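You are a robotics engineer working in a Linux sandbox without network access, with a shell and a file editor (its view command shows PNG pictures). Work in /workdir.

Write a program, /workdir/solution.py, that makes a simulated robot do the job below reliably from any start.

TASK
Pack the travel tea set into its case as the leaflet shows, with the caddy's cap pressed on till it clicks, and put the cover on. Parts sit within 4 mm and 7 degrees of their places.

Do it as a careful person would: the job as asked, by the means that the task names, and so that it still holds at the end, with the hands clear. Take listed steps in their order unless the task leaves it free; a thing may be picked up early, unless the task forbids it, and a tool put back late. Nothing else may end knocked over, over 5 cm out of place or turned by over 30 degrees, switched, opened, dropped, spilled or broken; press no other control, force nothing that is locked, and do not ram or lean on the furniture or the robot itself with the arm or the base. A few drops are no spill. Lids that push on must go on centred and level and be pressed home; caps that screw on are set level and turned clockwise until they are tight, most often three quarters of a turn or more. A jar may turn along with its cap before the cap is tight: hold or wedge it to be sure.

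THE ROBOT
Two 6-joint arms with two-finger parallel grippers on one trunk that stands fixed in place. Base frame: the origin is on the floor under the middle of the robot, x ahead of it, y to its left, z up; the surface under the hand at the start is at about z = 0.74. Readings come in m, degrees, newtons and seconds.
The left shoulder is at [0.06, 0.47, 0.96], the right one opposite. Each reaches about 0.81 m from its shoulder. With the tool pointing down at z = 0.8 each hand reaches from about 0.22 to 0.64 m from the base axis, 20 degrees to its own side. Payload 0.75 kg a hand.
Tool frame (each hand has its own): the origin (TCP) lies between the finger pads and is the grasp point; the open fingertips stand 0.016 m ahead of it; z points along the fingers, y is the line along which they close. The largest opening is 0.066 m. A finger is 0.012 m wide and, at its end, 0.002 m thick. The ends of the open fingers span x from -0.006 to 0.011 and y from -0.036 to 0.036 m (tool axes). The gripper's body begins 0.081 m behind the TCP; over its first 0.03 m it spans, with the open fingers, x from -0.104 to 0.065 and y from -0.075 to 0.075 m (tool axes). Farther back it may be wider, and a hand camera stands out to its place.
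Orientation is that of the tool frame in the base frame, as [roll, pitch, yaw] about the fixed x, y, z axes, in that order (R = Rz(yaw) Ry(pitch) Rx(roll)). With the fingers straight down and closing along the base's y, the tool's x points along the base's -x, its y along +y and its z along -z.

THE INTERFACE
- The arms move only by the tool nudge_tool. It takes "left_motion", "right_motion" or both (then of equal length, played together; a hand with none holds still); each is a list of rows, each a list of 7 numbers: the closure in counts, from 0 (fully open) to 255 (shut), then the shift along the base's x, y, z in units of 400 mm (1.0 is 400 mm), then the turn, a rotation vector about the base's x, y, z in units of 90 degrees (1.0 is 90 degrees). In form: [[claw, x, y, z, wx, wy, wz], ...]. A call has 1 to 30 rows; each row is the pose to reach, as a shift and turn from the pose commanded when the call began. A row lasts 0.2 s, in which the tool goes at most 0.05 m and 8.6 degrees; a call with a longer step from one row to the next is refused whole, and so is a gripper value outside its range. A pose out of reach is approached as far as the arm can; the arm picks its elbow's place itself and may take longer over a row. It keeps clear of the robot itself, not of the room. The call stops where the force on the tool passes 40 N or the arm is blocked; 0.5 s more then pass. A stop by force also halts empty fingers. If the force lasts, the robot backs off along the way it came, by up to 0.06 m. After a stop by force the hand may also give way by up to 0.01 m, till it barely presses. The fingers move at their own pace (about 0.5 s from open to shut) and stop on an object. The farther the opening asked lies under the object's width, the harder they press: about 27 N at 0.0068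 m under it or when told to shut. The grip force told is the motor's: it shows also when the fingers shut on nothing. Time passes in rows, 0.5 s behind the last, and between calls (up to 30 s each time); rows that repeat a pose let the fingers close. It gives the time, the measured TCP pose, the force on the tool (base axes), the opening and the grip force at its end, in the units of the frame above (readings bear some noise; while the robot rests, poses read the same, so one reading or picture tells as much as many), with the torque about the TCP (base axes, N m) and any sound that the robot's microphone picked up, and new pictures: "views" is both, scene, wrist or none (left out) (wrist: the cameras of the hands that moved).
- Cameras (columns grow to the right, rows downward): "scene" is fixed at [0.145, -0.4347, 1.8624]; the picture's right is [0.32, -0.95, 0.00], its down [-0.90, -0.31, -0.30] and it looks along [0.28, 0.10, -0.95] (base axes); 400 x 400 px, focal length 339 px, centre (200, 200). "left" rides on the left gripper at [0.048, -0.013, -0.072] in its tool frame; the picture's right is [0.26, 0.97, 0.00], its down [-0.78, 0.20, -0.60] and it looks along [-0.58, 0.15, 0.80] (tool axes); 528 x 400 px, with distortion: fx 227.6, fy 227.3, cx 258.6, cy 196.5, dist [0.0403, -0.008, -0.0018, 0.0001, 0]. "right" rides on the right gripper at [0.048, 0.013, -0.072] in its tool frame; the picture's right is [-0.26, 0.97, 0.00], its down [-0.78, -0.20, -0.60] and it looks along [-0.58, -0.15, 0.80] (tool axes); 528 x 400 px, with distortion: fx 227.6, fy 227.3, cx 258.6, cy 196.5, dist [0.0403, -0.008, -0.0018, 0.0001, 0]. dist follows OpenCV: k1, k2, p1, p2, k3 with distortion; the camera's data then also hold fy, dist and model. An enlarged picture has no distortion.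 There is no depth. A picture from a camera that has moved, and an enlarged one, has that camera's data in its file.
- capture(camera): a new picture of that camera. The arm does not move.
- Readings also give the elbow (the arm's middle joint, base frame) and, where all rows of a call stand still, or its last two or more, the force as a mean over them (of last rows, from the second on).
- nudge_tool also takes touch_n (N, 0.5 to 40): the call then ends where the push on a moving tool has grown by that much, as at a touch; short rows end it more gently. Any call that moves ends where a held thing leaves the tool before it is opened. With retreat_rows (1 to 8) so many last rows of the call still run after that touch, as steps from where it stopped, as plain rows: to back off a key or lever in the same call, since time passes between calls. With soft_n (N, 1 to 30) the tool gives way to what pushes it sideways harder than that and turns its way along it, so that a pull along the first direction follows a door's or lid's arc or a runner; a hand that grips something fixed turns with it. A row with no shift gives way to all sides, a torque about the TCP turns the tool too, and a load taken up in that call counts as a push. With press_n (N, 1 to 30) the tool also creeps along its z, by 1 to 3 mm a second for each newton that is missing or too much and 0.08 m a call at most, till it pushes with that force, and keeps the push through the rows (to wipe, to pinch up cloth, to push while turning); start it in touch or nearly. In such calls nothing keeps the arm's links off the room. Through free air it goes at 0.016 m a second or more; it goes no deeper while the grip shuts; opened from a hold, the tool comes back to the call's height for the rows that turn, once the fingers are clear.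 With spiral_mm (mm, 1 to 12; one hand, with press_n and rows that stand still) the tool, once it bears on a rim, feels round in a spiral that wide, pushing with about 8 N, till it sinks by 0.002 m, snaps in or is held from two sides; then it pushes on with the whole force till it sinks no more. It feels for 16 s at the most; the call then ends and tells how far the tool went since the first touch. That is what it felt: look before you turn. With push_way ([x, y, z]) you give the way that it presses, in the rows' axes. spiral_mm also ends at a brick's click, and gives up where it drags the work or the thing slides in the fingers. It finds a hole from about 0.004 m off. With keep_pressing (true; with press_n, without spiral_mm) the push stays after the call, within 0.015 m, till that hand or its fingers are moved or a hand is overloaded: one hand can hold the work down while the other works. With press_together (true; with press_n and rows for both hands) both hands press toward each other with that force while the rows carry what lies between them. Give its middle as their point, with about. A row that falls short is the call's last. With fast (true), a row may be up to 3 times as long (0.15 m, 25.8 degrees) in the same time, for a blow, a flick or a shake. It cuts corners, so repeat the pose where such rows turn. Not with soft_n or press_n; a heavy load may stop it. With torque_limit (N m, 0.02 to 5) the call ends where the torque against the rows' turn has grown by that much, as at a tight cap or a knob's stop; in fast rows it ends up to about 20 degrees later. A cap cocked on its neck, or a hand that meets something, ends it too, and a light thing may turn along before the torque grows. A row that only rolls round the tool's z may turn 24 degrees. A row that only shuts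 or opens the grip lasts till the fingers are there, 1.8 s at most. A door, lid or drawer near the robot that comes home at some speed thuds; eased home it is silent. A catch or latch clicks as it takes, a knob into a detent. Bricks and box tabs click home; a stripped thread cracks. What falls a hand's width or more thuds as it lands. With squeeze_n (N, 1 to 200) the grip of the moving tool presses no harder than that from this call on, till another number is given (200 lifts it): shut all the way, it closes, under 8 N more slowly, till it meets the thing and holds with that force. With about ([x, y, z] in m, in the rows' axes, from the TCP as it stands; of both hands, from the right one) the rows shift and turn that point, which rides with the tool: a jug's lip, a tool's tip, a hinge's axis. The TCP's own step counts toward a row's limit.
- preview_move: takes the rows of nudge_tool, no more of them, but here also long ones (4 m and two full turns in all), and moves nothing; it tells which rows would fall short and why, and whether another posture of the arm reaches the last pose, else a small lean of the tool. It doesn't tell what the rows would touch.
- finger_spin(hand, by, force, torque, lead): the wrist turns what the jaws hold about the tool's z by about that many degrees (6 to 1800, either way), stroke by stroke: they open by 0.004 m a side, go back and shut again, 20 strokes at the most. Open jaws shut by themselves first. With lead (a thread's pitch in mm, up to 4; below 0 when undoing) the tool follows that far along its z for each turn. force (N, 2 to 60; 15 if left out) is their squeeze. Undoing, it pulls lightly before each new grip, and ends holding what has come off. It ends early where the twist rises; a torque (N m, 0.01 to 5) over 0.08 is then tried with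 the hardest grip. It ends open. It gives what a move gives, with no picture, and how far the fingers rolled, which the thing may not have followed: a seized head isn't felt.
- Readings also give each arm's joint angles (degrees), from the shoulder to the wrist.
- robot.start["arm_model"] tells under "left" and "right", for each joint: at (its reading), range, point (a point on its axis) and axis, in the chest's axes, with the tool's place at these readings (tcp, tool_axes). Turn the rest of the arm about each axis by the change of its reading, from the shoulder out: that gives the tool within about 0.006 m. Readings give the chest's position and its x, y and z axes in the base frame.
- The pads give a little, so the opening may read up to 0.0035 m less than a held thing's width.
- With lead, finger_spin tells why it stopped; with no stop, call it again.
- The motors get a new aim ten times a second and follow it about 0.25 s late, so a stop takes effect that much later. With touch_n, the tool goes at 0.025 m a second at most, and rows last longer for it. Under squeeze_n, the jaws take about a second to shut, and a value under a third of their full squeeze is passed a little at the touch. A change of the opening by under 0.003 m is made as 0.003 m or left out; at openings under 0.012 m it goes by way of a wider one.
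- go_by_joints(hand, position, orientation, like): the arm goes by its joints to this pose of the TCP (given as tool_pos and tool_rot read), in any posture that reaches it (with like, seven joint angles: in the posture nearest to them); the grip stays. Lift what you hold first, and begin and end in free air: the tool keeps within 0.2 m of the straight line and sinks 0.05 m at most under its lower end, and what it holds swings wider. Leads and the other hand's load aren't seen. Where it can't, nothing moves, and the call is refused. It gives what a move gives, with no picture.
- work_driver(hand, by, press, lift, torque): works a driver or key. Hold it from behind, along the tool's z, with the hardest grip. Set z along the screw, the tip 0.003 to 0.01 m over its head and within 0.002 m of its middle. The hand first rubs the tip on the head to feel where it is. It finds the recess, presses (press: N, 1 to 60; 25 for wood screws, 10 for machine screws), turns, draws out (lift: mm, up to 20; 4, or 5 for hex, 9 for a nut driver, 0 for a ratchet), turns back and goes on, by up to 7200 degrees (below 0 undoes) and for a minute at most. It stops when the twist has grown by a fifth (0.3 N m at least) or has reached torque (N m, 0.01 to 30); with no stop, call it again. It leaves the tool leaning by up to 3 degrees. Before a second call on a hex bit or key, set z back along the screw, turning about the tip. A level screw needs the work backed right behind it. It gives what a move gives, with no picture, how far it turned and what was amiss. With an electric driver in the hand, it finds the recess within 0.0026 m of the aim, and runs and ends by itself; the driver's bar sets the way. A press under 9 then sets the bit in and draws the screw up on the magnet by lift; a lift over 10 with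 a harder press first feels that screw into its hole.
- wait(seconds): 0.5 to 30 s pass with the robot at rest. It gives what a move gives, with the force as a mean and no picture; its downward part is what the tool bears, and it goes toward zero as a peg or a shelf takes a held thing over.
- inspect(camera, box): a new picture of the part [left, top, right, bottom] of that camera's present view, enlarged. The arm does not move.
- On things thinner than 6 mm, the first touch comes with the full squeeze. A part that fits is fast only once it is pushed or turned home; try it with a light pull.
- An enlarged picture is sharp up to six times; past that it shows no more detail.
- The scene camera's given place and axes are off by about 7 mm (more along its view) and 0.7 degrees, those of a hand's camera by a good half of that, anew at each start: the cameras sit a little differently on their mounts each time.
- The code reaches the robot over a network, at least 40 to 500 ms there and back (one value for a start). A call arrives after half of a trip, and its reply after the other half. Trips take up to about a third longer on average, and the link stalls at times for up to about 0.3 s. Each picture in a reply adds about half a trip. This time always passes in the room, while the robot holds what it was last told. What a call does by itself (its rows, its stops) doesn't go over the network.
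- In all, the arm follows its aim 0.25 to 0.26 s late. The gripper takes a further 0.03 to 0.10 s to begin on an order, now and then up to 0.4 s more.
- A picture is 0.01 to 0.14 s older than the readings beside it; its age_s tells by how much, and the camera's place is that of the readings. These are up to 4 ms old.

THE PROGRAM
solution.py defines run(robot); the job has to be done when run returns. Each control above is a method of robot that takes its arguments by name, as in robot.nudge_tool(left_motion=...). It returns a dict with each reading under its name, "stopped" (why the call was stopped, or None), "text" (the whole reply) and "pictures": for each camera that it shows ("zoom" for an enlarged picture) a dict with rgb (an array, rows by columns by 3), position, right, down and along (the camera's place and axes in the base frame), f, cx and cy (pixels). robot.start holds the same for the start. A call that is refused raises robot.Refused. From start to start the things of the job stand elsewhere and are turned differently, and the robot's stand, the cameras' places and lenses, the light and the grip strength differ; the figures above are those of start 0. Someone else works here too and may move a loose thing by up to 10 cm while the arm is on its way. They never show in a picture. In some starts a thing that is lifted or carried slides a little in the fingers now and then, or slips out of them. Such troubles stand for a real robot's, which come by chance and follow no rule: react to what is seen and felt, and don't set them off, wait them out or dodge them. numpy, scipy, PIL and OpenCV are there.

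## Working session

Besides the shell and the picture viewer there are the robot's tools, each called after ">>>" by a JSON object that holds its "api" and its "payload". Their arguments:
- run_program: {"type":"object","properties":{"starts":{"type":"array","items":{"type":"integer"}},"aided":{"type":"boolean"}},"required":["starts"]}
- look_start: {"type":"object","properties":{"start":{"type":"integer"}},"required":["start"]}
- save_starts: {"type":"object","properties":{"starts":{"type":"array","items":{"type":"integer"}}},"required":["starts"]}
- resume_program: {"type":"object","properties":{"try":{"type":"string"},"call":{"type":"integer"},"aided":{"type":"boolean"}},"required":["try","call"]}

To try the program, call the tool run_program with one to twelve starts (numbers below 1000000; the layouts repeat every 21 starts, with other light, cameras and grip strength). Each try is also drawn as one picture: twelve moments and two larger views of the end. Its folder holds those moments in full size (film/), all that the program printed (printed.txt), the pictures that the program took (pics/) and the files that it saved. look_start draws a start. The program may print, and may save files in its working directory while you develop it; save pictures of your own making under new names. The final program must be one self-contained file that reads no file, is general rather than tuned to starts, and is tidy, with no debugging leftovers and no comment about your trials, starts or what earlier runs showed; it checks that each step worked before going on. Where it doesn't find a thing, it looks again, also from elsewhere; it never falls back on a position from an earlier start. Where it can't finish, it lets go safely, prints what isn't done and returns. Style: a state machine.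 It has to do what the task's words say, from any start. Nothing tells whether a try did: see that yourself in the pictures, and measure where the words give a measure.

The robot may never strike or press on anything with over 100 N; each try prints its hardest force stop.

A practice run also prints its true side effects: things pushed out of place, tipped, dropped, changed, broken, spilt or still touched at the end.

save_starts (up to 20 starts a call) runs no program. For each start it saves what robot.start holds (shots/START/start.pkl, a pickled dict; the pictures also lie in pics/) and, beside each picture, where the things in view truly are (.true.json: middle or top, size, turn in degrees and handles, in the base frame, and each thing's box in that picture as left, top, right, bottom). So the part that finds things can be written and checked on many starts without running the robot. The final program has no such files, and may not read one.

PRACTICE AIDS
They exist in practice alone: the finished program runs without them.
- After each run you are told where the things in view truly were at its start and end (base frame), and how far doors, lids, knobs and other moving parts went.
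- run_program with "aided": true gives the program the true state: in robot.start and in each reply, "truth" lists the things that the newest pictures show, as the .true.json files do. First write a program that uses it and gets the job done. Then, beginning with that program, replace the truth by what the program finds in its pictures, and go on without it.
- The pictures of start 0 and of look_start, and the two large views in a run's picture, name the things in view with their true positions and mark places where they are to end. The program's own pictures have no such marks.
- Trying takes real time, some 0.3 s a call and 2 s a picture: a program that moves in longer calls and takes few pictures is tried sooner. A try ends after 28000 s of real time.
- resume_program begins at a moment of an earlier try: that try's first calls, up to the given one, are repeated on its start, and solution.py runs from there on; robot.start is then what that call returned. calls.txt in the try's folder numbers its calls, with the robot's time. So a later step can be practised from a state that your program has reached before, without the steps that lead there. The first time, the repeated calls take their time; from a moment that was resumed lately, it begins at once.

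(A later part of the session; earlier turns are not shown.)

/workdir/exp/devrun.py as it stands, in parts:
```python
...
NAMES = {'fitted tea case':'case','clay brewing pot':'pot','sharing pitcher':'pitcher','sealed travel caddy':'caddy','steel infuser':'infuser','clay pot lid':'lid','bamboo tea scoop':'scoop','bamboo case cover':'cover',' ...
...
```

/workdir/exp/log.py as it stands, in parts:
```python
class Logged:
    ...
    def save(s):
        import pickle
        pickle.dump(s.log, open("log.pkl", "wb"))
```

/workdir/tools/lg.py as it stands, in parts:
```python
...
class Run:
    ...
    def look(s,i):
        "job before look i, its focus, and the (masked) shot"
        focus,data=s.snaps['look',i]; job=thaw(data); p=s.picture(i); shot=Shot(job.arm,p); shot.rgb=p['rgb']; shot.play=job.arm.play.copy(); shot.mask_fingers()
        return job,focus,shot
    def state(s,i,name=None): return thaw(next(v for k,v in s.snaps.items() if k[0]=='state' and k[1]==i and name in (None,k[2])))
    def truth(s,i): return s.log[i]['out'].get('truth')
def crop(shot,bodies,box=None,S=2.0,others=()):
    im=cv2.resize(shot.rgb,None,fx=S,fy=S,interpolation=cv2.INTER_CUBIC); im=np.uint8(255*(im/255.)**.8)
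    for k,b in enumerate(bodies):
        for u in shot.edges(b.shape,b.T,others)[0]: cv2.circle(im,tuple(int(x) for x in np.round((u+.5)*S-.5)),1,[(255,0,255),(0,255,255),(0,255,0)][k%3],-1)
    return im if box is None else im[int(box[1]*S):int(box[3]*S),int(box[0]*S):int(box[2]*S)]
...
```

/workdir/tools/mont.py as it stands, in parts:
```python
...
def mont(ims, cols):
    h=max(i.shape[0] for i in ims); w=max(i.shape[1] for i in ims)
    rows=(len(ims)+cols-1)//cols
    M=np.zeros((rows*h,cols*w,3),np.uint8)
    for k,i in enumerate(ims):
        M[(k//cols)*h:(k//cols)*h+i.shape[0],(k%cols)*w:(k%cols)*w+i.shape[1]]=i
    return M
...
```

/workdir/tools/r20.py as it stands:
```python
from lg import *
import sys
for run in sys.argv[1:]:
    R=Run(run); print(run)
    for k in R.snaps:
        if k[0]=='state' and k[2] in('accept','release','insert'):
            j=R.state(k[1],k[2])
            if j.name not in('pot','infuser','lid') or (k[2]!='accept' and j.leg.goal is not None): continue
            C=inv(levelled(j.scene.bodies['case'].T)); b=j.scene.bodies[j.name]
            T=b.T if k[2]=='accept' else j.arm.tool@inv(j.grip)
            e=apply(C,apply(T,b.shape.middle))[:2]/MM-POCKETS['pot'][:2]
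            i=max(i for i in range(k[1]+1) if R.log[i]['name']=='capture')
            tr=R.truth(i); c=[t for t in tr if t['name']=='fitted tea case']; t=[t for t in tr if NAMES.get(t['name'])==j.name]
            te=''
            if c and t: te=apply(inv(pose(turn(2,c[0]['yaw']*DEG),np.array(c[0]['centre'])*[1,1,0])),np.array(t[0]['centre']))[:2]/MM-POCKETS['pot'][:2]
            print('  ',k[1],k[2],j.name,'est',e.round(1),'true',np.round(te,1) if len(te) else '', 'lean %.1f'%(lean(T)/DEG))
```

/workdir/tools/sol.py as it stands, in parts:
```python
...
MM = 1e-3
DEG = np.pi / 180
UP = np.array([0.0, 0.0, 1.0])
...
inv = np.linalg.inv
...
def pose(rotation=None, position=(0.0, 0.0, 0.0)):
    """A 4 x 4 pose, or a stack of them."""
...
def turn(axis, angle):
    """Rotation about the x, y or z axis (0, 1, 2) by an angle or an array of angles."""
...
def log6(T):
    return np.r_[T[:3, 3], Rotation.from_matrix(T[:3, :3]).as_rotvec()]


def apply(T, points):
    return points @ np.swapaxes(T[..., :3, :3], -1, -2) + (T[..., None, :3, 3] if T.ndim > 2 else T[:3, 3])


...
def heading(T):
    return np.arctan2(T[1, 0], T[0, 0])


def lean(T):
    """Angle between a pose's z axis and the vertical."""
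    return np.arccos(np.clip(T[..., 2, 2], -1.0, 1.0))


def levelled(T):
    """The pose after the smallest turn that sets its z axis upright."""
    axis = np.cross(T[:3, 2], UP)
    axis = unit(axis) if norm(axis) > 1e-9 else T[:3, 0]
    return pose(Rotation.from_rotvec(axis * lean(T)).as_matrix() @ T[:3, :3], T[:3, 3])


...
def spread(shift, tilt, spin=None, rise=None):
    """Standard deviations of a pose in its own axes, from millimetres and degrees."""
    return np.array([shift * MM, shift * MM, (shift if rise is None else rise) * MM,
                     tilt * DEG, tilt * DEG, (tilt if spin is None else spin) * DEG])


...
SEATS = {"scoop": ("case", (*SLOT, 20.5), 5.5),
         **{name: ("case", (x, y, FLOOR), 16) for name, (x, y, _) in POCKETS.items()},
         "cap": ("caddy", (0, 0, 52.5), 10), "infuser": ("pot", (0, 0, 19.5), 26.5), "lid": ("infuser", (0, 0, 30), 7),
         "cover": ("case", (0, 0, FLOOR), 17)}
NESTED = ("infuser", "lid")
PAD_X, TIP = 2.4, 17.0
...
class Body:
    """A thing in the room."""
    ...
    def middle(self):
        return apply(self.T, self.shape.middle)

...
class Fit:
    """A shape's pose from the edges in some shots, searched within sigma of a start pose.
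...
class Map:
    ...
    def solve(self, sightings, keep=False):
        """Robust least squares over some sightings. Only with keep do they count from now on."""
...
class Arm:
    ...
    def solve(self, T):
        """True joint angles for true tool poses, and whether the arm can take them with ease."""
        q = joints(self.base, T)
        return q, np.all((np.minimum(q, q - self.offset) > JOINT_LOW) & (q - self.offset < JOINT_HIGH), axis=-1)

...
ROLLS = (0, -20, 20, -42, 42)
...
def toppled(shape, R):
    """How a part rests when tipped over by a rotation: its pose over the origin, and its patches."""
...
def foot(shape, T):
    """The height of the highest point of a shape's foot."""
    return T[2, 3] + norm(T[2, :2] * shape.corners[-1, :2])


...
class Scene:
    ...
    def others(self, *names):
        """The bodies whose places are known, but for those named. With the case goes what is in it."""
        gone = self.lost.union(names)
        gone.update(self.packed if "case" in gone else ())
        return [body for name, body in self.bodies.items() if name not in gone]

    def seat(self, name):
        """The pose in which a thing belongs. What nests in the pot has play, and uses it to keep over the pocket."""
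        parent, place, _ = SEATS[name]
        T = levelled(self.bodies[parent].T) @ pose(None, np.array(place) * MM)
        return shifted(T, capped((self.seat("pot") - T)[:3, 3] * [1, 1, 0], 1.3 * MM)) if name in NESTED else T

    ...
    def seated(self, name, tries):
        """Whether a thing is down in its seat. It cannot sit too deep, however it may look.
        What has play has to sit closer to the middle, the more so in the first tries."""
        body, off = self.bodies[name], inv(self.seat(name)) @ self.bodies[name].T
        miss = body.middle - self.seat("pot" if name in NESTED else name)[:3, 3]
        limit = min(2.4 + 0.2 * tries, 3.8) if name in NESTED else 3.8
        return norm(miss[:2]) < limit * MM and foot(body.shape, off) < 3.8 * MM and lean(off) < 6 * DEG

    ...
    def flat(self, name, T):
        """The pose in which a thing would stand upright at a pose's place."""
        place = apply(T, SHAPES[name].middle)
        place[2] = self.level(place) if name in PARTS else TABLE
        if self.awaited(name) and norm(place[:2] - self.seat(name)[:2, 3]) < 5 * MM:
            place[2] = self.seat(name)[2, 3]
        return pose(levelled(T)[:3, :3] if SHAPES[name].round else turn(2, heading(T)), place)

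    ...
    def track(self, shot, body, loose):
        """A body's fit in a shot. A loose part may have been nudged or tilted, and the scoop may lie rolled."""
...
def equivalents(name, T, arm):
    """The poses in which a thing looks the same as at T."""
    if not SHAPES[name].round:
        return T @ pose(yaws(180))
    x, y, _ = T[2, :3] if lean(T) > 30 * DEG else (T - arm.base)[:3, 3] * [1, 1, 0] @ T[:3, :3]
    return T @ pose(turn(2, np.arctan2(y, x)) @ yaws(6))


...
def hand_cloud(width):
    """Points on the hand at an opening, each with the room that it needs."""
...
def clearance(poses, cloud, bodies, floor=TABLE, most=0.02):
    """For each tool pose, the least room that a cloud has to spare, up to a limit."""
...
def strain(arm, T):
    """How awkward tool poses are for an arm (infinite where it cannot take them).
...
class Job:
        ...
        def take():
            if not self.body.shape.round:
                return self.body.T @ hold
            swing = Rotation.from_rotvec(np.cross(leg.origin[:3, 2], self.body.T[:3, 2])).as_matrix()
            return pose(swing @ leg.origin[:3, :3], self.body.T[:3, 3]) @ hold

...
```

```bash
cd /workdir/tools; python lg.py 023_start14 299 324 | cut -c1-200; cat > r23.py <<'E'
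from lg import *
R=Run('023_start14'); ims=[]
for i in (299,304,309,311,313):
    job,f,shot=R.look(i); ims.append(crop(shot,[],None,1.0))
j=R.state(313,'approach') if ('state',313,'approach') in R.snaps else None
print([k for k in R.snaps if k[0]=='state' and k[1]>305])
j=R.state(313,'approach'); b=j.scene.bodies['caddy']; print(b.middle,lean(b.T)/DEG,b.T[:3,2]); print([ (t['centre'],t['tilt'],t['yaw']) for t in R.truth(313) if 'sealed' in t['name']])
print(j.leg.take.round(3)); print(j.scene.bodies['cover'].T.round(3)); print(j.scene.lost)
save('../out/m1.png',mont(ims,3))
E
python r23.py
```

```text
299 capture approach
300 approach r 4 d [ 4.  5. -5.] [ 1. -1.  0.] p [334.1  50.8 818.1] q [62. 49. 59. -0. 60. 15.] f [ -8. -12.   2.] w61.6  
301 approach r 5 d [  2.   3. -20.] [ 0.  0. -0.] p [335.9  53.5 799.1] q [62. 52. 59. -0. 59. 15.] f [ -8. -14.   2.] w61.6  
302 grasp r 2 d [0. 0. 0.] [0. 0. 0.] p [336.3  54.  799.1] q [62. 52. 58. -0. 59. 15.] f [ -7. -12.   2.] w43.4  
303 carry r 11 d [-3.  1. 98.] [ 1. -1.  1.] p [335.7  53.7 878.2] q [62. 46. 53. -0. 70. 14.] f [ 0.  1. -6.] w38.5  
304 capture carry
305 carry r 11 d [-1. -1. 22.] [-0. -0.  0.] p [335.9  53.9 899.6] q [62. 46. 50. -0. 74. 14.] f [ 1.  1. -6.] w38.5  
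306 carry r 13 d [  58. -260.  -26.] [-10.  23. -17.] p [ 394.2 -202.4  891.2] q [34. 27. 86. 11. 79.  1.] f [11.  8. -2.] w38.1  
307 search r 2 d [0. 0. 0.] [0. 0. 0.] p [ 394.1 -202.2  891.5] q [34. 27. 86. 11. 79.  1.] f [10.  8. -2.] w66.1  
308 search r 14 d [-75.  14.  32.] [ -4. -12. -49.] p [ 321.9 -188.9  926.6] q [ 46.   8. 106.   2.  63.  64.] f [ 7.  7. -1.] w66.1  
309 capture search
310 search r 13 d [ 14. -58.  -1.] [-2. -4. 54.] p [ 333.7 -243.3  927. ] q [ 39.   3. 113.   2.  62.   2.] f [7. 7. 0.] w66.1  
311 capture search
312 search r 14 d [ 55. -22.  -5.] [-3. -3. 55.] p [ 384.6 -268.8  924.5] q [ 31.   8. 106.   2.  64. -61.] f [-8. -4. -1.] w66.1  
313 capture search
314 approach r 2 d [0. 0. 0.] [0. 0. 0.] p [ 387.3 -267.5  925.2] q [ 31.   8. 106.   2.  63. -61.] f [3. 2. 2.] w61.9  
315 approach r 16 d [ 79.  -5. -20.] [-15.  -4. -70.] p [ 464.9 -273.8  903.4] q [ 31.  29.  79. -11.  82.  12.] f [-10.  -6.  -0.] w61.9  
316 approach r 16 d [ 58. -20. -32.] [-21. -30. -74.] p [ 523.6 -294.   869.3] q [ 31.  52.  51. -26. 102.  90.] f [-15. -10.   0.] w61.9  
317 approach r 16 d [ 12. -14. -25.] [-19. -35. -46.] p [ 537.2 -308.8  845. ] q [ 31.  67.  31. -36. 115. 145.] f [-9. -6.  2.] w61.9  
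318 approach r 6 d [  1.  -4. -38.] [ 0.  0. -1.] p [ 539.1 -307.2  829.7] q [ 31.  68.  32. -35. 112. 148.] f [3. 2. 1.] w61.9 STOP 
319 recover r 11 d [ 5.  3. 38.] [ 1. -2.  0.] p [ 542.1 -305.9  859.5] q [ 31.  65.  31. -36. 114. 146.] f [-7. -4. -4.] w61.9  
320 approach r 15 d [ 5. -6. 21.] [14. 44. 46.] p [ 549.  -308.5  886.1] q [ 29.  65.  24. -32. 118.  78.] f [-3. -0. -1.] w61.9  
321 approach r 15 d [ 4. -2. -8.] [17. 45. 58.] p [ 554.8 -309.4  898.5] q [ 27.  64.  22. -29. 118.  26.] f [19.  8. -3.] w61.9 STOP 
322 approach r 14 d [ -9.   3. -22.] [-16. -37. -47.] p [ 546.8 -306.6  888.7] q [ 30.  64.  27. -35. 117.  90.] f [-16.  -9.   0.] w61.9  
323 approach r 14 d [ -8.  -1. -24.] [-14. -36. -36.] p [ 541.8 -306.6  884.2] q [ 31.  66.  26. -39. 119. 132.] f [-11.  -7.  -1.] w61.9 STOP 
324 approach r 21 d [  6. -11.  -6.] [25. 65. 67.] p [ 550.8 -310.8  908.2] q [ 29.  64.  22. -35. 120.  90.] f [-6. -4. -2.] w61.9 STOP 
[('state', 306, 'recover'), ('state', 306, 'select'), ('state', 306, 'search'), ('state', 313, 'select'), ('state', 313, 'approach'), ('state', 318, 'recover'), ('state', 319, 'select'), ('state', 319, 'approach'), ('state', 321, 'recover'), ('state', 321, 'select'), ('state', 321, 'approach'), ('state', 323, 'recover'), ('state', 323, 'select'), ('state', 323, 'approach')]
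[ 0.54 -0.38  0.76] 90.50188547050324 [ 0.41  0.91 -0.01]
[([0.541, -0.368, 0.762], 90, -23.0)]
[[ 0.41  0.89 -0.19  0.54]
 [ 0.52 -0.4  -0.76 -0.36]
 [-0.76  0.21 -0.62  0.77]
 [ 0.    0.    0.    1.  ]]
[[-0.96  0.29 -0.    0.52]
 [-0.29 -0.96 -0.   -0.53]
 [-0.    0.    1.    0.74]
 [ 0.    0.    0.    1.  ]]
set()
```

View /workdir/out/m1.png

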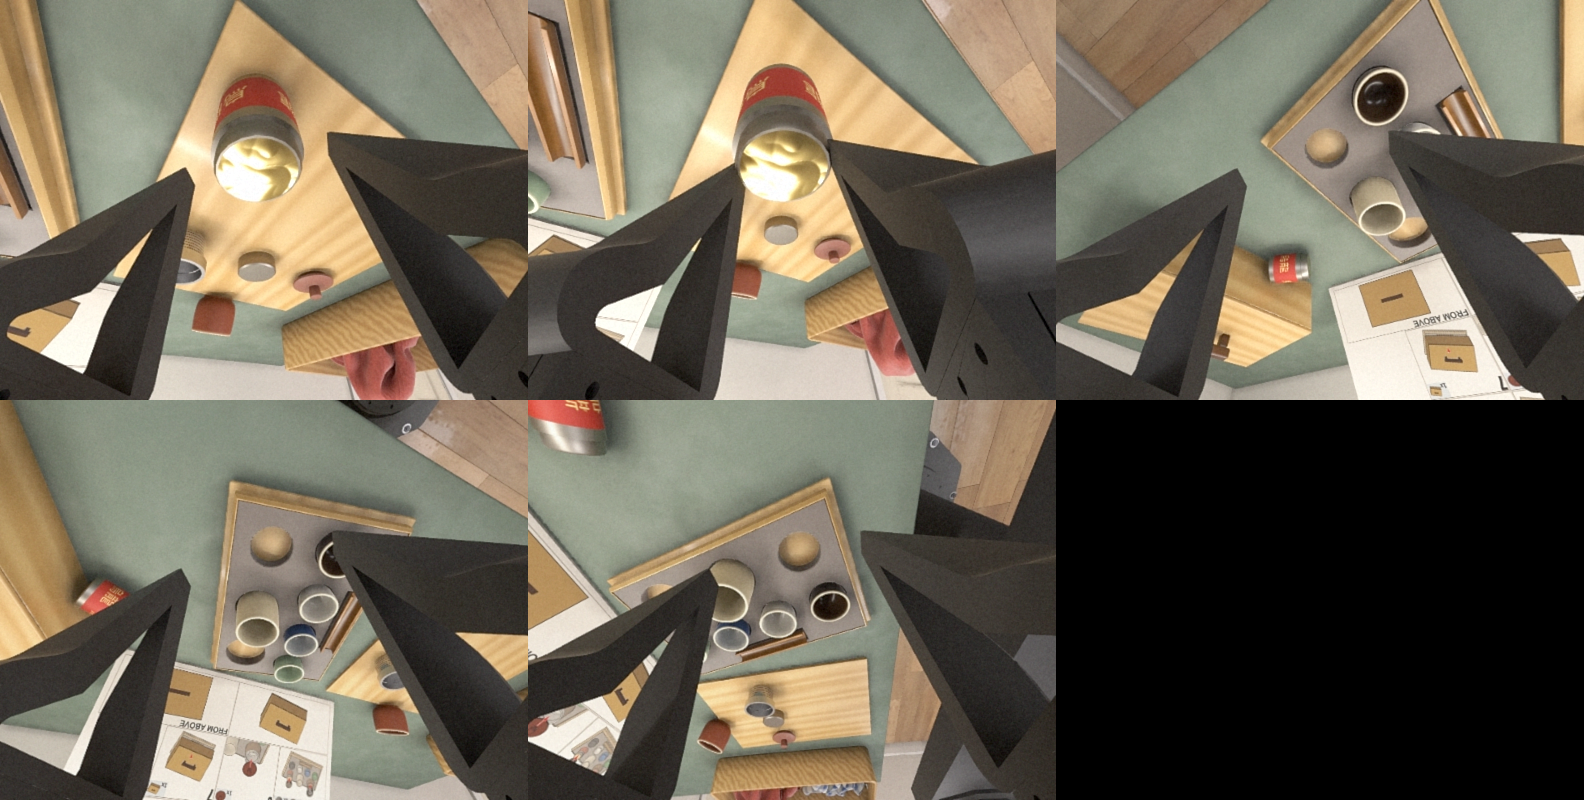

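View /workdir/runs/023_start14/film.png

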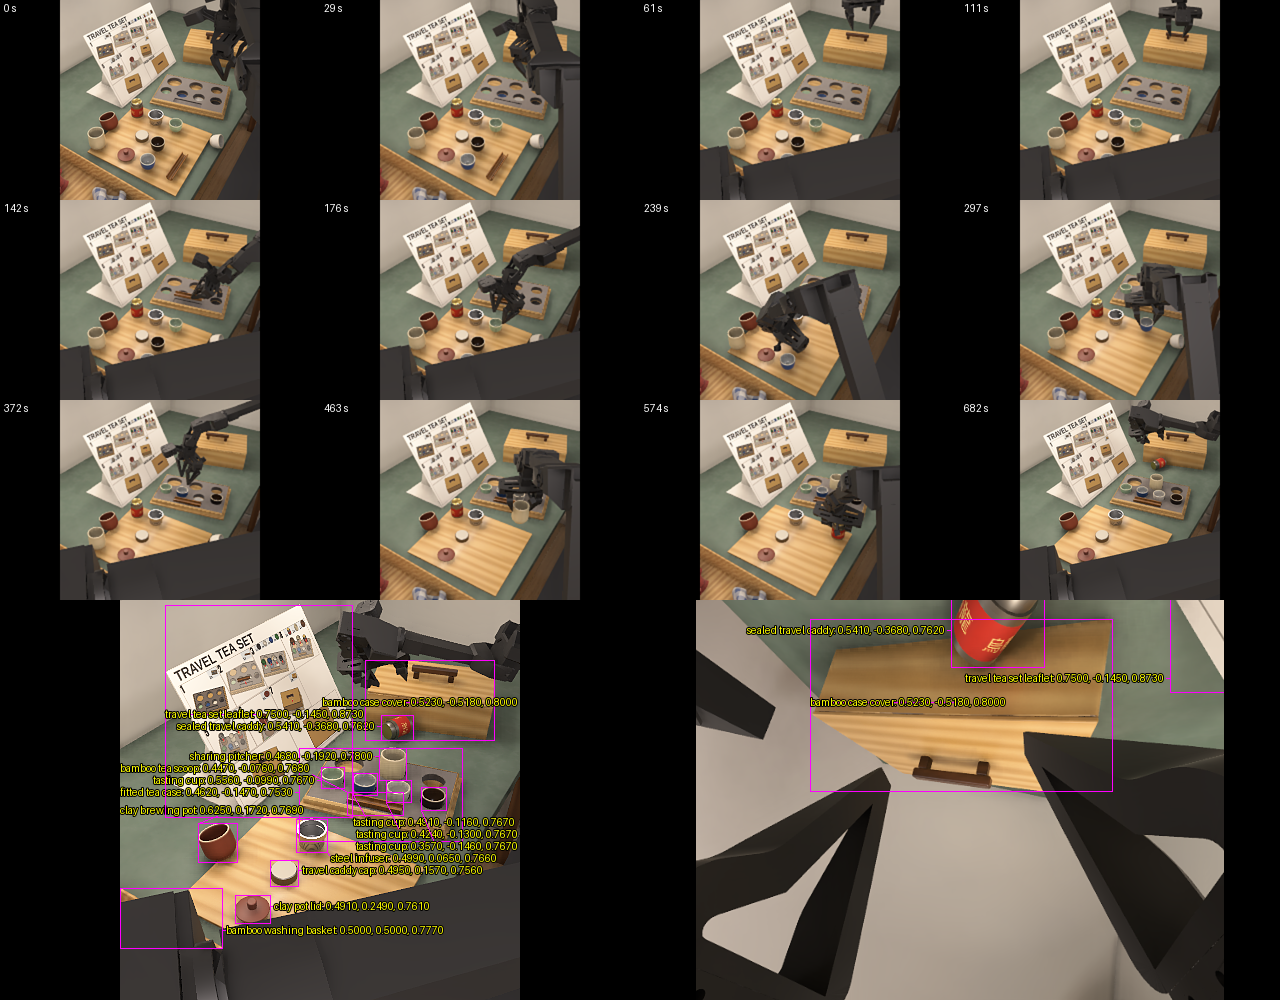

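```bash
cd /workdir/tools; cat > r24.py <<'E'
from lg import *
R=Run('023_start42'); j=R.state(253,'select'); S=j.scene
print({n:(b.middle.round(4),round(heading(b.T)/DEG,1)) for n,b in S.bodies.items() if n in('pot','basket','board')})
print(R.log[0]['out']['arm_model']['left']['range'])
arm=j.arms[0]; print(arm.base[:3,3],arm.offset/DEG)
name='pot'; T=S.bodies[name].T; bodies=S.others(name); cloud=hand_cloud(.066)
for side in (0,-6,6,-10,10,-14,14):
  for top,reach in ((33,9),(38,6.5),(38,4.5)):
    best=[]
    for tilt in (40,43,46,49,52,55):
        Rr=turn(0,side*DEG)@turn(1,np.pi-tilt*DEG); g=pose(Rr,top*MM*UP-PAD_X*MM*Rr[:,0]-(TIP-reach)*MM*Rr[:,2])
        tools=equivalents(name,T,arm)@g; st=strain(arm,tools)
        for k in np.flatnonzero(st<30):
            room=clearance(tools[k:k+1],cloud,bodies)[0]
            best.append((room/MM,tilt,np.arctan2(tools[k,1,2],tools[k,0,2])/DEG,st[k],(arm.solve(tools[k])[0]/DEG).round(0)))
    best.sort(key=lambda e:-min(e[0],2)+.1*e[3])
    print(side,top,reach,['room %.1f tilt %d az %.0f strain %.1f %s'%b for b in best[:1]])
E
python r24.py; awk '/== cover/{f=1} f' ../runs/023_start6/trace.txt | cut -c1-220 | head -24
```

```text
{'board': (array([ 0.46, -0.03,  0.74]), np.float64(89.4)), 'basket': (array([0.5 , 0.3 , 0.81]), np.float64(-0.4)), 'pot': (array([0.68, 0.06, 0.76]), np.float64(-9.1))}
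[[-175.0, 175.0], [-104.0, 70.0], [0.0, 0.0], [2.0, 178.0], [-175.0, 175.0], [-105.0, 126.0], [-175.0, 175.0]]
[0.06 0.47 0.96] [-0.93  0.7  -1.16  1.05 -3.24 -3.76]
0 33 9 ['room -7.9 tilt 55 az -27 strain 3.0 [-35.  71.  39.  25.  16. -28.]']
0 38 6.5 ['room -3.9 tilt 52 az -33 strain 1.6 [-33.  71.  38.   0.  19.  -0.]']
0 38 4.5 ['room -2.2 tilt 49 az -33 strain 2.0 [-34.  72.  34.   0.  25.  -0.]']
-6 33 9 ['room -10.5 tilt 55 az -26 strain 3.0 [-36.  72.  39.  31.  16. -43.]']
-6 38 6.5 ['room -5.0 tilt 55 az -20 strain 2.0 [-37.  72.  38.  43.  22. -58.]']
-6 38 4.5 ['room -5.6 tilt 55 az -20 strain 1.4 [-38.  71.  39.  44.  21. -59.]']
6 33 9 ['room -6.9 tilt 55 az -29 strain 3.3 [-35.  71.  40.  19.  14. -14.]']
6 38 6.5 ['room 0.8 tilt 52 az -29 strain 1.6 [-35.  71.  38.  15.  20. -10.]']
6 38 4.5 ['room 3.4 tilt 52 az -23 strain 1.5 [-37.  71.  37.  29.  23. -28.]']
-10 33 9 ['room -21.4 tilt 55 az -40 strain 3.1 [-31.  71.  40. -29.  15.  21.]']
-10 38 6.5 ['room -7.3 tilt 52 az -23 strain 1.9 [-36.  72.  36.  29.  22. -47.]']
-10 38 4.5 ['room -7.4 tilt 55 az -22 strain 1.5 [-37.  70.  41.  42.  18. -61.]']
10 33 9 ['room -2.0 tilt 55 az -27 strain 3.1 [-36.  71.  40.  30.  15. -22.]']
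10 38 6.5 ['room 4.3 tilt 52 az -26 strain 1.6 [-36.  71.  37.  23.  21. -15.]']
10 38 4.5 ['room 3.7 tilt 52 az -26 strain 1.2 [-36.  70.  39.  24.  20. -16.]']
-14 33 9 ['room -11.6 tilt 55 az -25 strain 3.2 [-36.  71.  40.  37.  15. -58.]']
-14 38 6.5 ['room -4.0 tilt 55 az -19 strain 2.0 [-38.  71.  39.  47.  21. -73.]']
-14 38 4.5 ['room -4.6 tilt 55 az -19 strain 1.5 [-38.  71.  40.  49.  21. -74.]']
14 33 9 ['room 2.7 tilt 55 az -24 strain 3.1 [-36.  72.  39.  39.  17. -28.]']
14 38 6.5 ['room 3.7 tilt 52 az -23 strain 1.8 [-37.  71.  37.  32.  22. -20.]']
14 38 4.5 ['room 2.5 tilt 52 az -23 strain 1.3 [-37.  71.  38.  32.  21. -21.]']
== cover right cost 0.0 tilt 0/0 seat t=1338 cpu=98 wall=1729
   look 665: 1 seen | cover 0.95 [-7.  -0.3 -1.1] tilt 0/0 yaw 0.3 
   look 667: 1 seen | cover 0.99 [-6.4 -0.6 -1.1] tilt 0/0 yaw 0.3 
670 carry cover w=15.6 f=[-1.6 -0.9  4.1]
   look 672: 1 seen  | held 0.93 [-5.7 -1.5 -0.6] tilt 0/0 yaw 0.3 grip [ 1.2  0.1 -0.1  0.1  0.6 -0. ]
674 line_up cover w=15.6 f=[-17.2 -13.2  -9.3]
   look 675: 1 seen | case UNSEEN [-5.8 -0.9 -0.8] tilt 0/0 yaw -0.1 | held 0.94 [-4.9 -0.4 -1.6] tilt 1/1 yaw -0.2 grip [1.1 0.1 0.  0.1 0.6 0. ]
   look 677: 2 seen | case UNSEEN [-5.8 -0.9 -0.8] tilt 0/0 yaw -0.1 | held 0.89 [-5.9 -0.2 -1.9] tilt 1/1 yaw -0.1 grip [1.1 0.1 0.1 0.1 0.6 0. ]
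   look 679: 2 seen | case UNSEEN [-5.8 -0.9 -0.8] tilt 0/0 yaw -0.1 | held 0.87 [-5.7 -0.2 -2. ] tilt 0/0 yaw -0.1 grip [0.7 0.1 0.  0.1 1.  0.1]
679 insert cover w=15.6 f=[20.  14.1 -4.7]
      680 miss [ 0.1 -1.   2.6] f [-15.8 -12.5  -6.3] gap 23.3
      681 miss [ 0.6 -0.4  1.6] f [-15.4 -12.1  -5.2] gap 22.3
      682 miss [ 0.4 -0.6 -2.1] f [ 2.1  0.  -2.3] gap 18.6
      683 miss [ 0.6 -0.4  2.8] f [-9.4 -7.9 -8.1] gap 23.4
      684 miss [-0.  -0.1  2.3] f [ 1.2 -0.3 -0.7] gap 12.8
      685 miss [-0.2 -0.1  3. ] f [ 0.8  0.6 -0.4] gap 1.7
   look 686: 2 seen  | held 0.86 [-5.9 -0.8 -1.4] tilt 0/0 yaw -0.1 grip [1.1 0.1 0.1 0.1 0.7 0. ]
686 release cover w=15.6 f=[ 0.8  0.6 -0.4]
   look 690: 2 seen | cover 0.83 [-5.5  4.6 -1.5] tilt 1/0 yaw 0.0 
690 preview cover w=27.6 f=[ 0.   0.1 -5.4]
   look 693: 2 seen | case UNSEEN [-5.8 -0.9 -0.8] tilt 0/0 yaw -0.1 
693 search case w=65.6 f=[1.9 2.1 4. ]
   look 696: 1 seen LOST {'case'}  
   look 698: 1 seen LOST {'case'}  
```

```bash
cd /workdir/tools; cat > r25.py <<'E'
from lg import *
R=Run('023_start6'); ims=[]
job,f,shot=R.look(690); S=job.scene; b=S.bodies['cover']; T0=b.T.copy(); fit=S.track(shot,b,False)
print(fit.support,fit.count,log6(inv(T0)@fit.T)/[MM,MM,MM,DEG,DEG,DEG])
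ims.append(crop(shot,[Body('',b.shape,T0),Body('',b.shape,fit.T)],None,1.6))
job,f,shot=R.look(679); S=job.scene
ims.append(crop(shot,[S.bodies['cover'],S.bodies['case']],None,1.6))
save('../out/m1.png',mont(ims,2))
E
python r25.py; python r20.py 023_start15 023_start6 023_start4 023_start12 023_start7 | grep -v " pot "
```

```text
0.8287851873881343 95 [ 5.93  0.46 -1.28  0.34 -0.7   0.11]
023_start15
   561 insert infuser est [ 0.1 -1. ] true [-0.3 -0.1] lean 0.2
   566 release infuser est [-1.1  2.8] true [-1.   2.9] lean 0.5
   589 insert infuser est [-1.  -0.3] true [-1.2 -0. ] lean 0.3
   593 release infuser est [-1.4  0.8] true [-1.2  1. ] lean 0.3
   618 insert infuser est [0.3 2. ] true [-1.1  1.9] lean 0.1
   623 release infuser est [-2.3 -0.7] true [-2.2  0. ] lean 0.6
   648 insert infuser est [-2.5 -1. ] true [-2.3 -1. ] lean 0.3
   655 release infuser est [0.4 0.1] true [ 0.7 -0.2] lean 0.0
   659 accept infuser est [-0.4  0.9] true [-0.2  0.9] lean 0.1
   685 insert lid est [-3.6 -1.1] true [-3.3 -0.9] lean 0.0
   692 release lid est [2.5 1.4] true [1.9 1.7] lean 1.1
   721 insert lid est [-0.4  1.8] true [-1.1  1.9] lean 1.4
   732 release lid est [-0.4  0.8] true [-1.2  1. ] lean 0.4
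   736 accept lid est [-1.4  1.9] true [-1.2  1. ] lean 1.0
023_start6
   528 insert infuser est [ 1.1 -0.7] true [ 0.5 -1.5] lean 0.3
   532 release infuser est [-1.7 -0.9] true [-1.5 -1.6] lean 0.3
   555 insert infuser est [ 0.1 -0.5] true [-1.5 -1.6] lean 0.2
   561 release infuser est [-2.4 -0.4] true [-3.5 -0.7] lean 0.5
   584 insert infuser est [ 1.2 -0.4] true [ 0.4 -0.5] lean 0.3
   589 release infuser est [-1.4  0.4] true [-1.5 -0.6] lean 0.2
   593 accept infuser est [-1.9  0.9] true [-2.7  1.3] lean 0.1
   646 insert lid est [ 1.2 -2.4] true [ 1.6 -3.5] lean 1.3
   653 release lid est [-0.6  2.1] true [-0.7  1.4] lean 1.1
   657 accept lid est [-1.1  1.6] true [-0.6  0.4] lean 1.6
023_start4
   557 insert infuser est [-1.6  1.1] true [-1.4  1.1] lean 0.2
   564 release infuser est [-0.7  2.1] true [-0.4  1.1] lean 1.0
   588 insert infuser est [0.1 0.1] true [0.6 0.1] lean 0.4
   594 release infuser est [-0.6  0.5] true [-0.4  0.1] lean 0.2
   598 accept infuser est [0.3 0.2] true [-0.4  0.1] lean 0.4
   649 insert lid est [-0.2  0.5] true [0.6 0.1] lean 1.2
   653 release lid est [-0.2  0.4] true [0.6 0.1] lean 0.0
   657 accept lid est [1.1 1.5] true [ 1.6 -1. ] lean 1.3
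023_start12
   516 insert infuser est [ 1.3 -0.4] true [1.2 1.8] lean 0.2
   521 release infuser est [-0.1  0.8] true [0.2 2. ] lean 0.4
   525 accept infuser est [0.3 0.6] true [0.2 2. ] lean 0.0
   578 insert lid est [-0.1 -0. ] true [-1.   1.2] lean 1.5
   583 release lid est [0.5 1.2] true [0.2 2. ] lean 0.4
   608 insert lid est [ 0.6 -1.4] true [ 0.8 -0.1] lean 2.4
   614 release lid est [0.4 1.1] true [0.2 2. ] lean 1.9
   618 accept lid est [0.4 1.9] true [0.2 2. ] lean 1.8
023_start7
   435 insert infuser est [-0.2 -0.2] true [ 0.6 -0.1] lean 0.5
   441 release infuser est [ 0.  -0.9] true [ 0.6 -0.1] lean 0.3
   445 accept infuser est [-0.4 -1.6] true [-0.2 -1.2] lean 0.4
   497 insert lid est [-0.3  0.1] true [-0.4 -0.3] lean 0.5
   501 release lid est [-2.8 -1.2] true [-2.2 -1.6] lean 1.1
   527 insert lid est [-2.1  0.1] true [-2.5  0.4] lean 0.4
   532 release lid est [-0.9 -1.1] true [-1.2 -1.4] lean 0.4
   536 accept lid est [-0.6 -1. ] true [-0.4 -0.3] lean 0.6
```

View /workdir/out/m1.png

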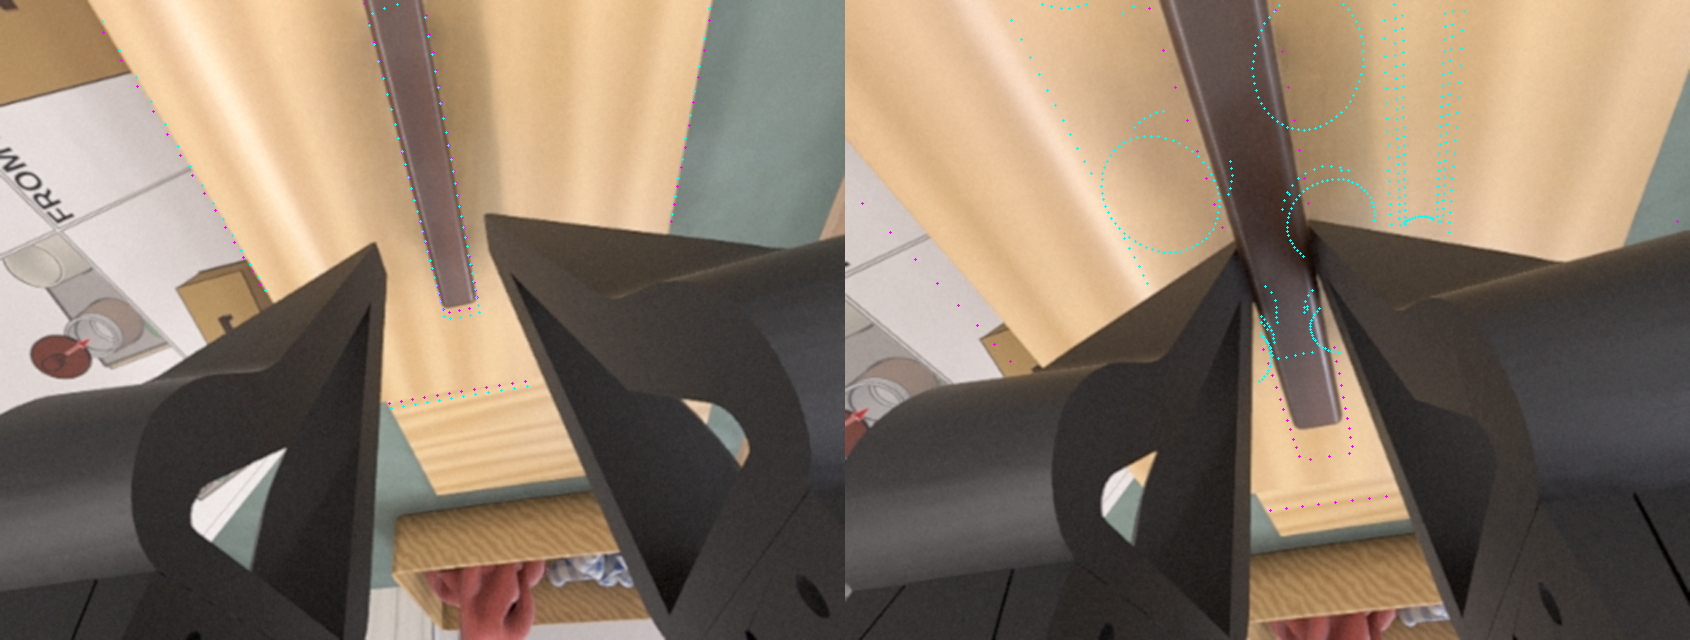

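```bash
cd /workdir/tools; cat > r26.py <<'E'
from lg import *
import sys
for run in sys.argv[1:]:
    R=Run(run); print(run); last=None
    for k in R.snaps:
        if k[0]=='state' and k[2]=='select' and last=='check':
            j=R.state(k[1],k[2]); n=j.name; S=j.scene
            if j.leg.goal is None and not S.seated(n,j.tries[n]):
                b=S.bodies[n]; off=inv(S.seat(n))@b.T; C=inv(levelled(S.bodies['case'].T))
                tr=R.truth(k[1]) or []; c=[t for t in tr if t['name']=='fitted tea case']; t=[t for t in tr if NAMES.get(t['name'])==n]
                P=np.array(SEATS['pot' if n in NESTED else n][1][:2])
                te=(((np.array(t[0]['centre'])-c[0]['centre'])@inv(C)[:3,:3])[:2]/MM-P).round(1) if c and t else ''
                print('  ',k[1],n,'est',(apply(C,b.middle)[:2]/MM-P).round(1),'true',te,t and (t[0]['centre'][2],t[0]['tilt']),'foot %.1f lean %.1f'%(foot(b.shape,off)/MM,lean(off)/DEG))
        if k[0]=='state': last=k[2]
E
python r26.py 023_start15 023_start6 023_start4 023_start12 023_start7 023_start5; sed -n 2,45p ../runs/023_start4/trace.txt | cut -c1-170 | grep -v miss
```

```text
023_start15
   570 infuser est [-1.9  3.4] true [-1.8  3.4] (0.788, 0) foot -0.0 lean 0.3
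   597 infuser est [-2.3  1.8] true [-2.   2.2] (0.788, 0) foot 0.7 lean 0.3
   627 infuser est [-3.  -0.4] true [-3.   0.5] (0.788, 0) foot 1.0 lean 0.5
   696 lid est [3.9 3.4] true [3.  1.8] (0.813, 0) foot 0.1 lean 1.3
023_start6
   536 infuser est [-2.9  0.4] true [-3.1 -1.7] (0.788, 0) foot -0.7 lean 0.6
   565 infuser est [-3. -1.] true [-4.  -2.9] (0.788, 0) foot -0.2 lean 0.6
   690 cover est [-5.5 -0. ] true [ 0. -0.] (0.81, 0) foot 1.6 lean 0.7
023_start4
   568 infuser est [-0.5  2.8] true [0.4 3.4] (0.788, 0) foot 0.2 lean 0.7
023_start12
   587 lid est [0.2 3.5] true [-0.5  4.1] (0.813, 0) foot 0.5 lean 1.4
023_start7
   505 lid est [-2.7 -1.4] true [-2.4 -1.9] (0.813, 0) foot 0.5 lean 0.5
023_start5
   276 white cup est [-0.3 -3.1] true  [] foot 13.7 lean 13.2
== scoop left cost 3.8 tilt 9/9 [0.31, -0.09, 0.74] t=86 cpu=29 wall=223
   look 45: 6 seen | scoop 0.70 [2.3 0.5 0.4] tilt 0/0 yaw 0.7 
   look 47: 6 seen | scoop 0.73 [-1.4  1.3 -0.5] tilt 25/0 yaw 0.6 
== scoop left cost 7.5 tilt 9/9 [0.328, -0.062, 0.741] t=139 cpu=32 wall=264
   look 52: 3 seen | scoop 0.87 [ 0.2 -1.3  0.5] tilt 0/0 yaw 0.8 
== scoop left cost 3.8 tilt 9/9 [0.31, -0.09, 0.74] t=157 cpu=33 wall=281
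   look 56: 7 seen | scoop 0.89 [0.3 1.3 0.6] tilt 0/0 yaw 0.8 
   look 58: 6 seen | scoop 0.87 [0.6 1.4 0.6] tilt 0/0 yaw 0.6 
61 carry scoop w=20.9 f=[-0.3  1.3  2.7]
   look 63: 4 seen  | held 0.86 [ 1.   0.9 -1.2] tilt 0/0 yaw 0.7 grip [-1.4 -0.   0.5  0.   0.   0.5]
64 line_up scoop w=20.9 f=[-7.1 18.  -0.5]
   look 65: 2 seen  | held 0.85 [ 3.5  0.4 -1.2] tilt 0/0 yaw 0.7 grip [-1.4 -0.1  0.5 -0.3 -0.   0.5]
   look 67: 1 seen  | held 0.88 [ 3.2  1.2 -1.3] tilt 0/0 yaw 0.1 grip [-1.3 -0.2  0.5 -0.3 -0.1  0.5]
67 set_down scoop w=20.9 f=[-1.1  3.3  2.4]
69 release scoop w=20.9 f=[ 0.  -0.2  4.2]
   look 73: 1 seen | scoop 0.91 [ 2.3 -0.3  0.1] tilt 0/0 yaw 0.1 
== scoop right cost 0.1 tilt 0/0 seat t=203 cpu=36 wall=328
   look 81: 5 seen | scoop 0.97 [ 2.8 -1.2  0.1] tilt 0/0 yaw 0.1 
   look 83: 4 seen | scoop 0.95 [ 2.4 -1.5  0. ] tilt 0/0 yaw 0.1 
87 carry scoop w=20.9 f=[2.2 3.1 6.1]
   look 89: 3 seen  | held 0.88 [ 0.8 -0.4 -0.5] tilt 0/1 yaw 0.8 grip [-0.5 -0.  -1.2  0.1  0.1  0.6]
90 line_up scoop w=20.9 f=[-9.3 -6.1  0.8]
   look 91: 2 seen | case 0.87 [ 2.9  0.4 -0.6] tilt 0/0 yaw 0.6 | held 0.88 [ 1.2  0.8 -1.6] tilt 0/1 yaw 0.3 grip [-0.4  0.  -1.1  0.2 -0.   0.5]
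   look 93: 2 seen | case 0.86 [ 2.7  0.3 -0.6] tilt 0/0 yaw 0.6 | held 0.87 [ 1.5  1.  -0.8] tilt 0/0 yaw 0.7 grip [-0.2 -0.  -0.9 -0.1 -0.4  0.5]
   look 95: 2 seen | case 0.83 [ 2.6  0.3 -0.6] tilt 0/0 yaw 0.6 | held 0.91 [ 1.1  1.2 -1.4] tilt 0/0 yaw 0.7 grip [-0.1  0.  -1.1  0.2 -0.2  0.4]
95 insert scoop w=20.9 f=[-0.2  0.3  3.5]
   look 99: 2 seen  | held 0.89 [ 1.7  0.  -0.5] tilt 1/0 yaw 0.8 grip [-1.7  0.1 -1.   0.4  0.4  0.5]
99 release scoop w=20.9 f=[ 1.  -1.1  5.7]
   look 103: 3 seen | scoop 0.95 [ 3.5 -0.8 -0.1] tilt 1/0 yaw 0.8 
103 accept scoop w=33.9 f=[-0.1  0.4 -5.7]
== white cup right cost 0.0 tilt 0/0 seat t=265 cpu=41 wall=396
   look 108: 4 seen | white cup 0.97 [ 1.6 -0.5 -0.8] tilt 0/0 
   look 110: 6 seen | white cup 0.95 [ 0.8 -0.4 -0.6] tilt 0/0 
117 carry white cup w=45.1 f=[-3.9 -8.1 -2. ]
   look 119: 4 seen  | held 0.86 [-1.   0.6  0.2] tilt 0/0 grip [-0.2 -0.1  1.5 -0.1  0.6 -0. ]
120 line_up white cup w=45.1 f=[11.   6.4 -3.7]
   look 121: 2 seen | case 0.74 [ 2.5  0.6 -0.6] tilt 0/0 yaw 0.5 | held 0.90 [1.9 1.7 0.5] tilt 0/0 grip [-0.  -0.2  1.2 -0.5  0.7 -0.1]
   look 123: 2 seen | case 0.80 [ 2.7  1.2 -0.6] tilt 0/0 yaw 0.5 | held 0.89 [2.1 1.6 1.1] tilt 0/1 grip [-0.2 -0.3  1.6 -0.6  0.4 -0.1]
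   look 125: 2 seen | case 0.82 [ 2.7  1.3 -0.6] tilt 0/0 yaw 0.4 | held 0.92 [1.1 1.3 1. ] tilt 0/1 grip [-0.2 -0.2  1.6 -0.5  0.4 -0.1]
```

```bash
cd /workdir/tools; cat > r27.py <<'E'
from lg import *
ims=[]
R=Run('023_start4')
for i in (45,47,58):
    job,f,shot=R.look(i); S=job.scene; b=S.bodies['scoop']; T0=b.T.copy()
    fits=[Fit([shot],b.shape,T,spread(4,4),S.others('scoop')) for T in [T0]+[S.flat('scoop',T0)@toppled(b.shape,turn(0,r*DEG))[0] for r in ROLLS]]
    print(i,['%.2f/%d'%(f.support,lean(f.T)/DEG) for f in fits])
    ims.append(crop(shot,[Body('',b.shape,fits[0].T)],(144,0,384,260),2.2))
R=Run('023_start5')
for i in [k[1] for k in R.snaps if k[0]=='look' and 262<k[1]<277][-3:]:
    job,f,shot=R.look(i); ims.append(crop(shot,[],(144,0,384,260),2.2))
save('../out/m1.png',mont(ims,3))
E
python r27.py; awk '/== white cup/{f=1} f' ../runs/023_start5/trace.txt | cut -c1-220 | head -32
```

```text
45 ['0.58/4', '0.58/4', '0.71/26', '0.52/22', '0.71/43', '0.67/50']
47 ['0.55/6', '0.55/6', '0.73/25', '0.71/25', '0.70/41', '0.67/50']
58 ['0.55/3', '0.54/4', '0.58/25', '0.69/25', '0.70/40', '0.65/50']
== white cup right cost 6.4 tilt 12/52 seat t=468 cpu=67 wall=658
   look 249: 2 seen | white cup 0.85 [-3.4  2.9  0.7] tilt 63/64 
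   look 251: 2 seen | white cup 0.78 [-3.5  2.8  0.5] tilt 63/64 
256 carry white cup w=45.1 f=[ 2.3  9.5 -0.1]
   look 258: 2 seen  | held 0.81 [-2.5  4.5 -0.5] tilt 63/64 grip [-0.8 -0.1  1.5 -3.1  0.8  0.8]
260 line_up white cup w=45.1 f=[-10.4  -4.5   3. ]
   look 261: 3 seen | case 0.80 [-0.3  3.8 -0.4] tilt 0/0 yaw 0.1 | held 0.86 [1.1 4.5 0. ] tilt 1/2 grip [-0.5 -0.1  1.5 -3.1 -0.3  0.8]
   look 263: 3 seen | case 0.77 [-1.   3.6 -0.4] tilt 0/0 yaw -0.2 | held 0.88 [0.3 5.5 0.1] tilt 0/1 grip [-0.4 -0.2  1.3 -3.1 -0.3  0.8]
   look 265: 2 seen | case 0.74 [-1.   2.9 -0.4] tilt 0/0 yaw -0.3 | held 0.89 [-0.4  5.4 -0.8] tilt 0/1 grip [-0.4 -0.2  1.3 -3.2 -0.3  0.7]
265 insert white cup w=45.1 f=[-8.1 -1.9  3.3]
      266 miss [ 1.1 -0.1  0.1] f [-11.3  -2.    4.4] gap 19.6
      267 miss [-0.6 -0.2  1.5] f [13.   3.1 -7. ] gap 21.1
      268 miss [-0.7 -0.5 -0.8] f [-1.4 -0.4  3.7] gap 18.7
      269 miss [-1.2 -0.7 -0.9] f [-5.2 -1.5 -0.5] gap 18.7
      270 miss [-0.7 -0.7 -1.6] f [-9.2 -3.5  3.1] gap 7.6
      271 miss [1.7 0.6 2.1] f [-12.3  -3.5   6.8] gap 0.2
   look 272: 2 seen  | held 0.83 [0.1 3.6 2.2] tilt 4/0 grip [ 1.4  0.5  2.4 -0.3 -4.1  0.1]
272 release white cup w=45.1 f=[-12.3  -3.5   6.8]
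   look 276: 3 seen | white cup 0.88 [-1.1  1.2  7.4] tilt 13/0 
== white cup right cost 0.1 tilt 4/9 seat t=519 cpu=69 wall=724
   look 281: 3 seen | white cup 0.96 [ 0.2  3.7 -0.8] tilt 0/0 
281 accept white cup w=63.0 f=[-6.2 -5.7  0.3]
== pot left cost 1.5 tilt 26/26 seat t=529 cpu=69 wall=734
   look 288: 2 seen | pot 0.97 [-2.   5.9  0.1] tilt 0/0 
   look 290: 1 seen | pot 0.98 [-2.8  6.   0.1] tilt 0/0 
295 carry pot w=57.7 f=[-8.9  3.2  2.3]
   look 297: 2 seen  | held 0.95 [-2.9  5.5  0.7] tilt 0/1 grip [-0.9  0.1 -0.6  0.1  0.2  0.3]
300 line_up pot w=57.7 f=[ 1.  -1.6  2.7]
   look 301: 2 seen | case 0.91 [-0.3  3.4 -0.3] tilt 0/0 yaw 0.1 | held 0.92 [-1.8  2.9  0.7] tilt 0/1 grip [-0.8  0.  -0.6  0.1  0.2  0.3]
   look 303: 2 seen | case 0.83 [-0.4  4.1 -0.3] tilt 0/0 yaw 0.1 | held 0.90 [-1.6  3.4  0.7] tilt 0/1 grip [-0.9 -0.  -0.6  0.1  0.2  0.3]
   look 305: 2 seen | case 0.85 [-0.4  4.1 -0.3] tilt 0/0 yaw 0.2 | held 0.92 [-1.7  3.   0.4] tilt 0/0 grip [-0.8 -0.  -0.8  0.   0.2  0.3]
305 insert pot w=57.7 f=[-0.2  1.7  3.1]
```

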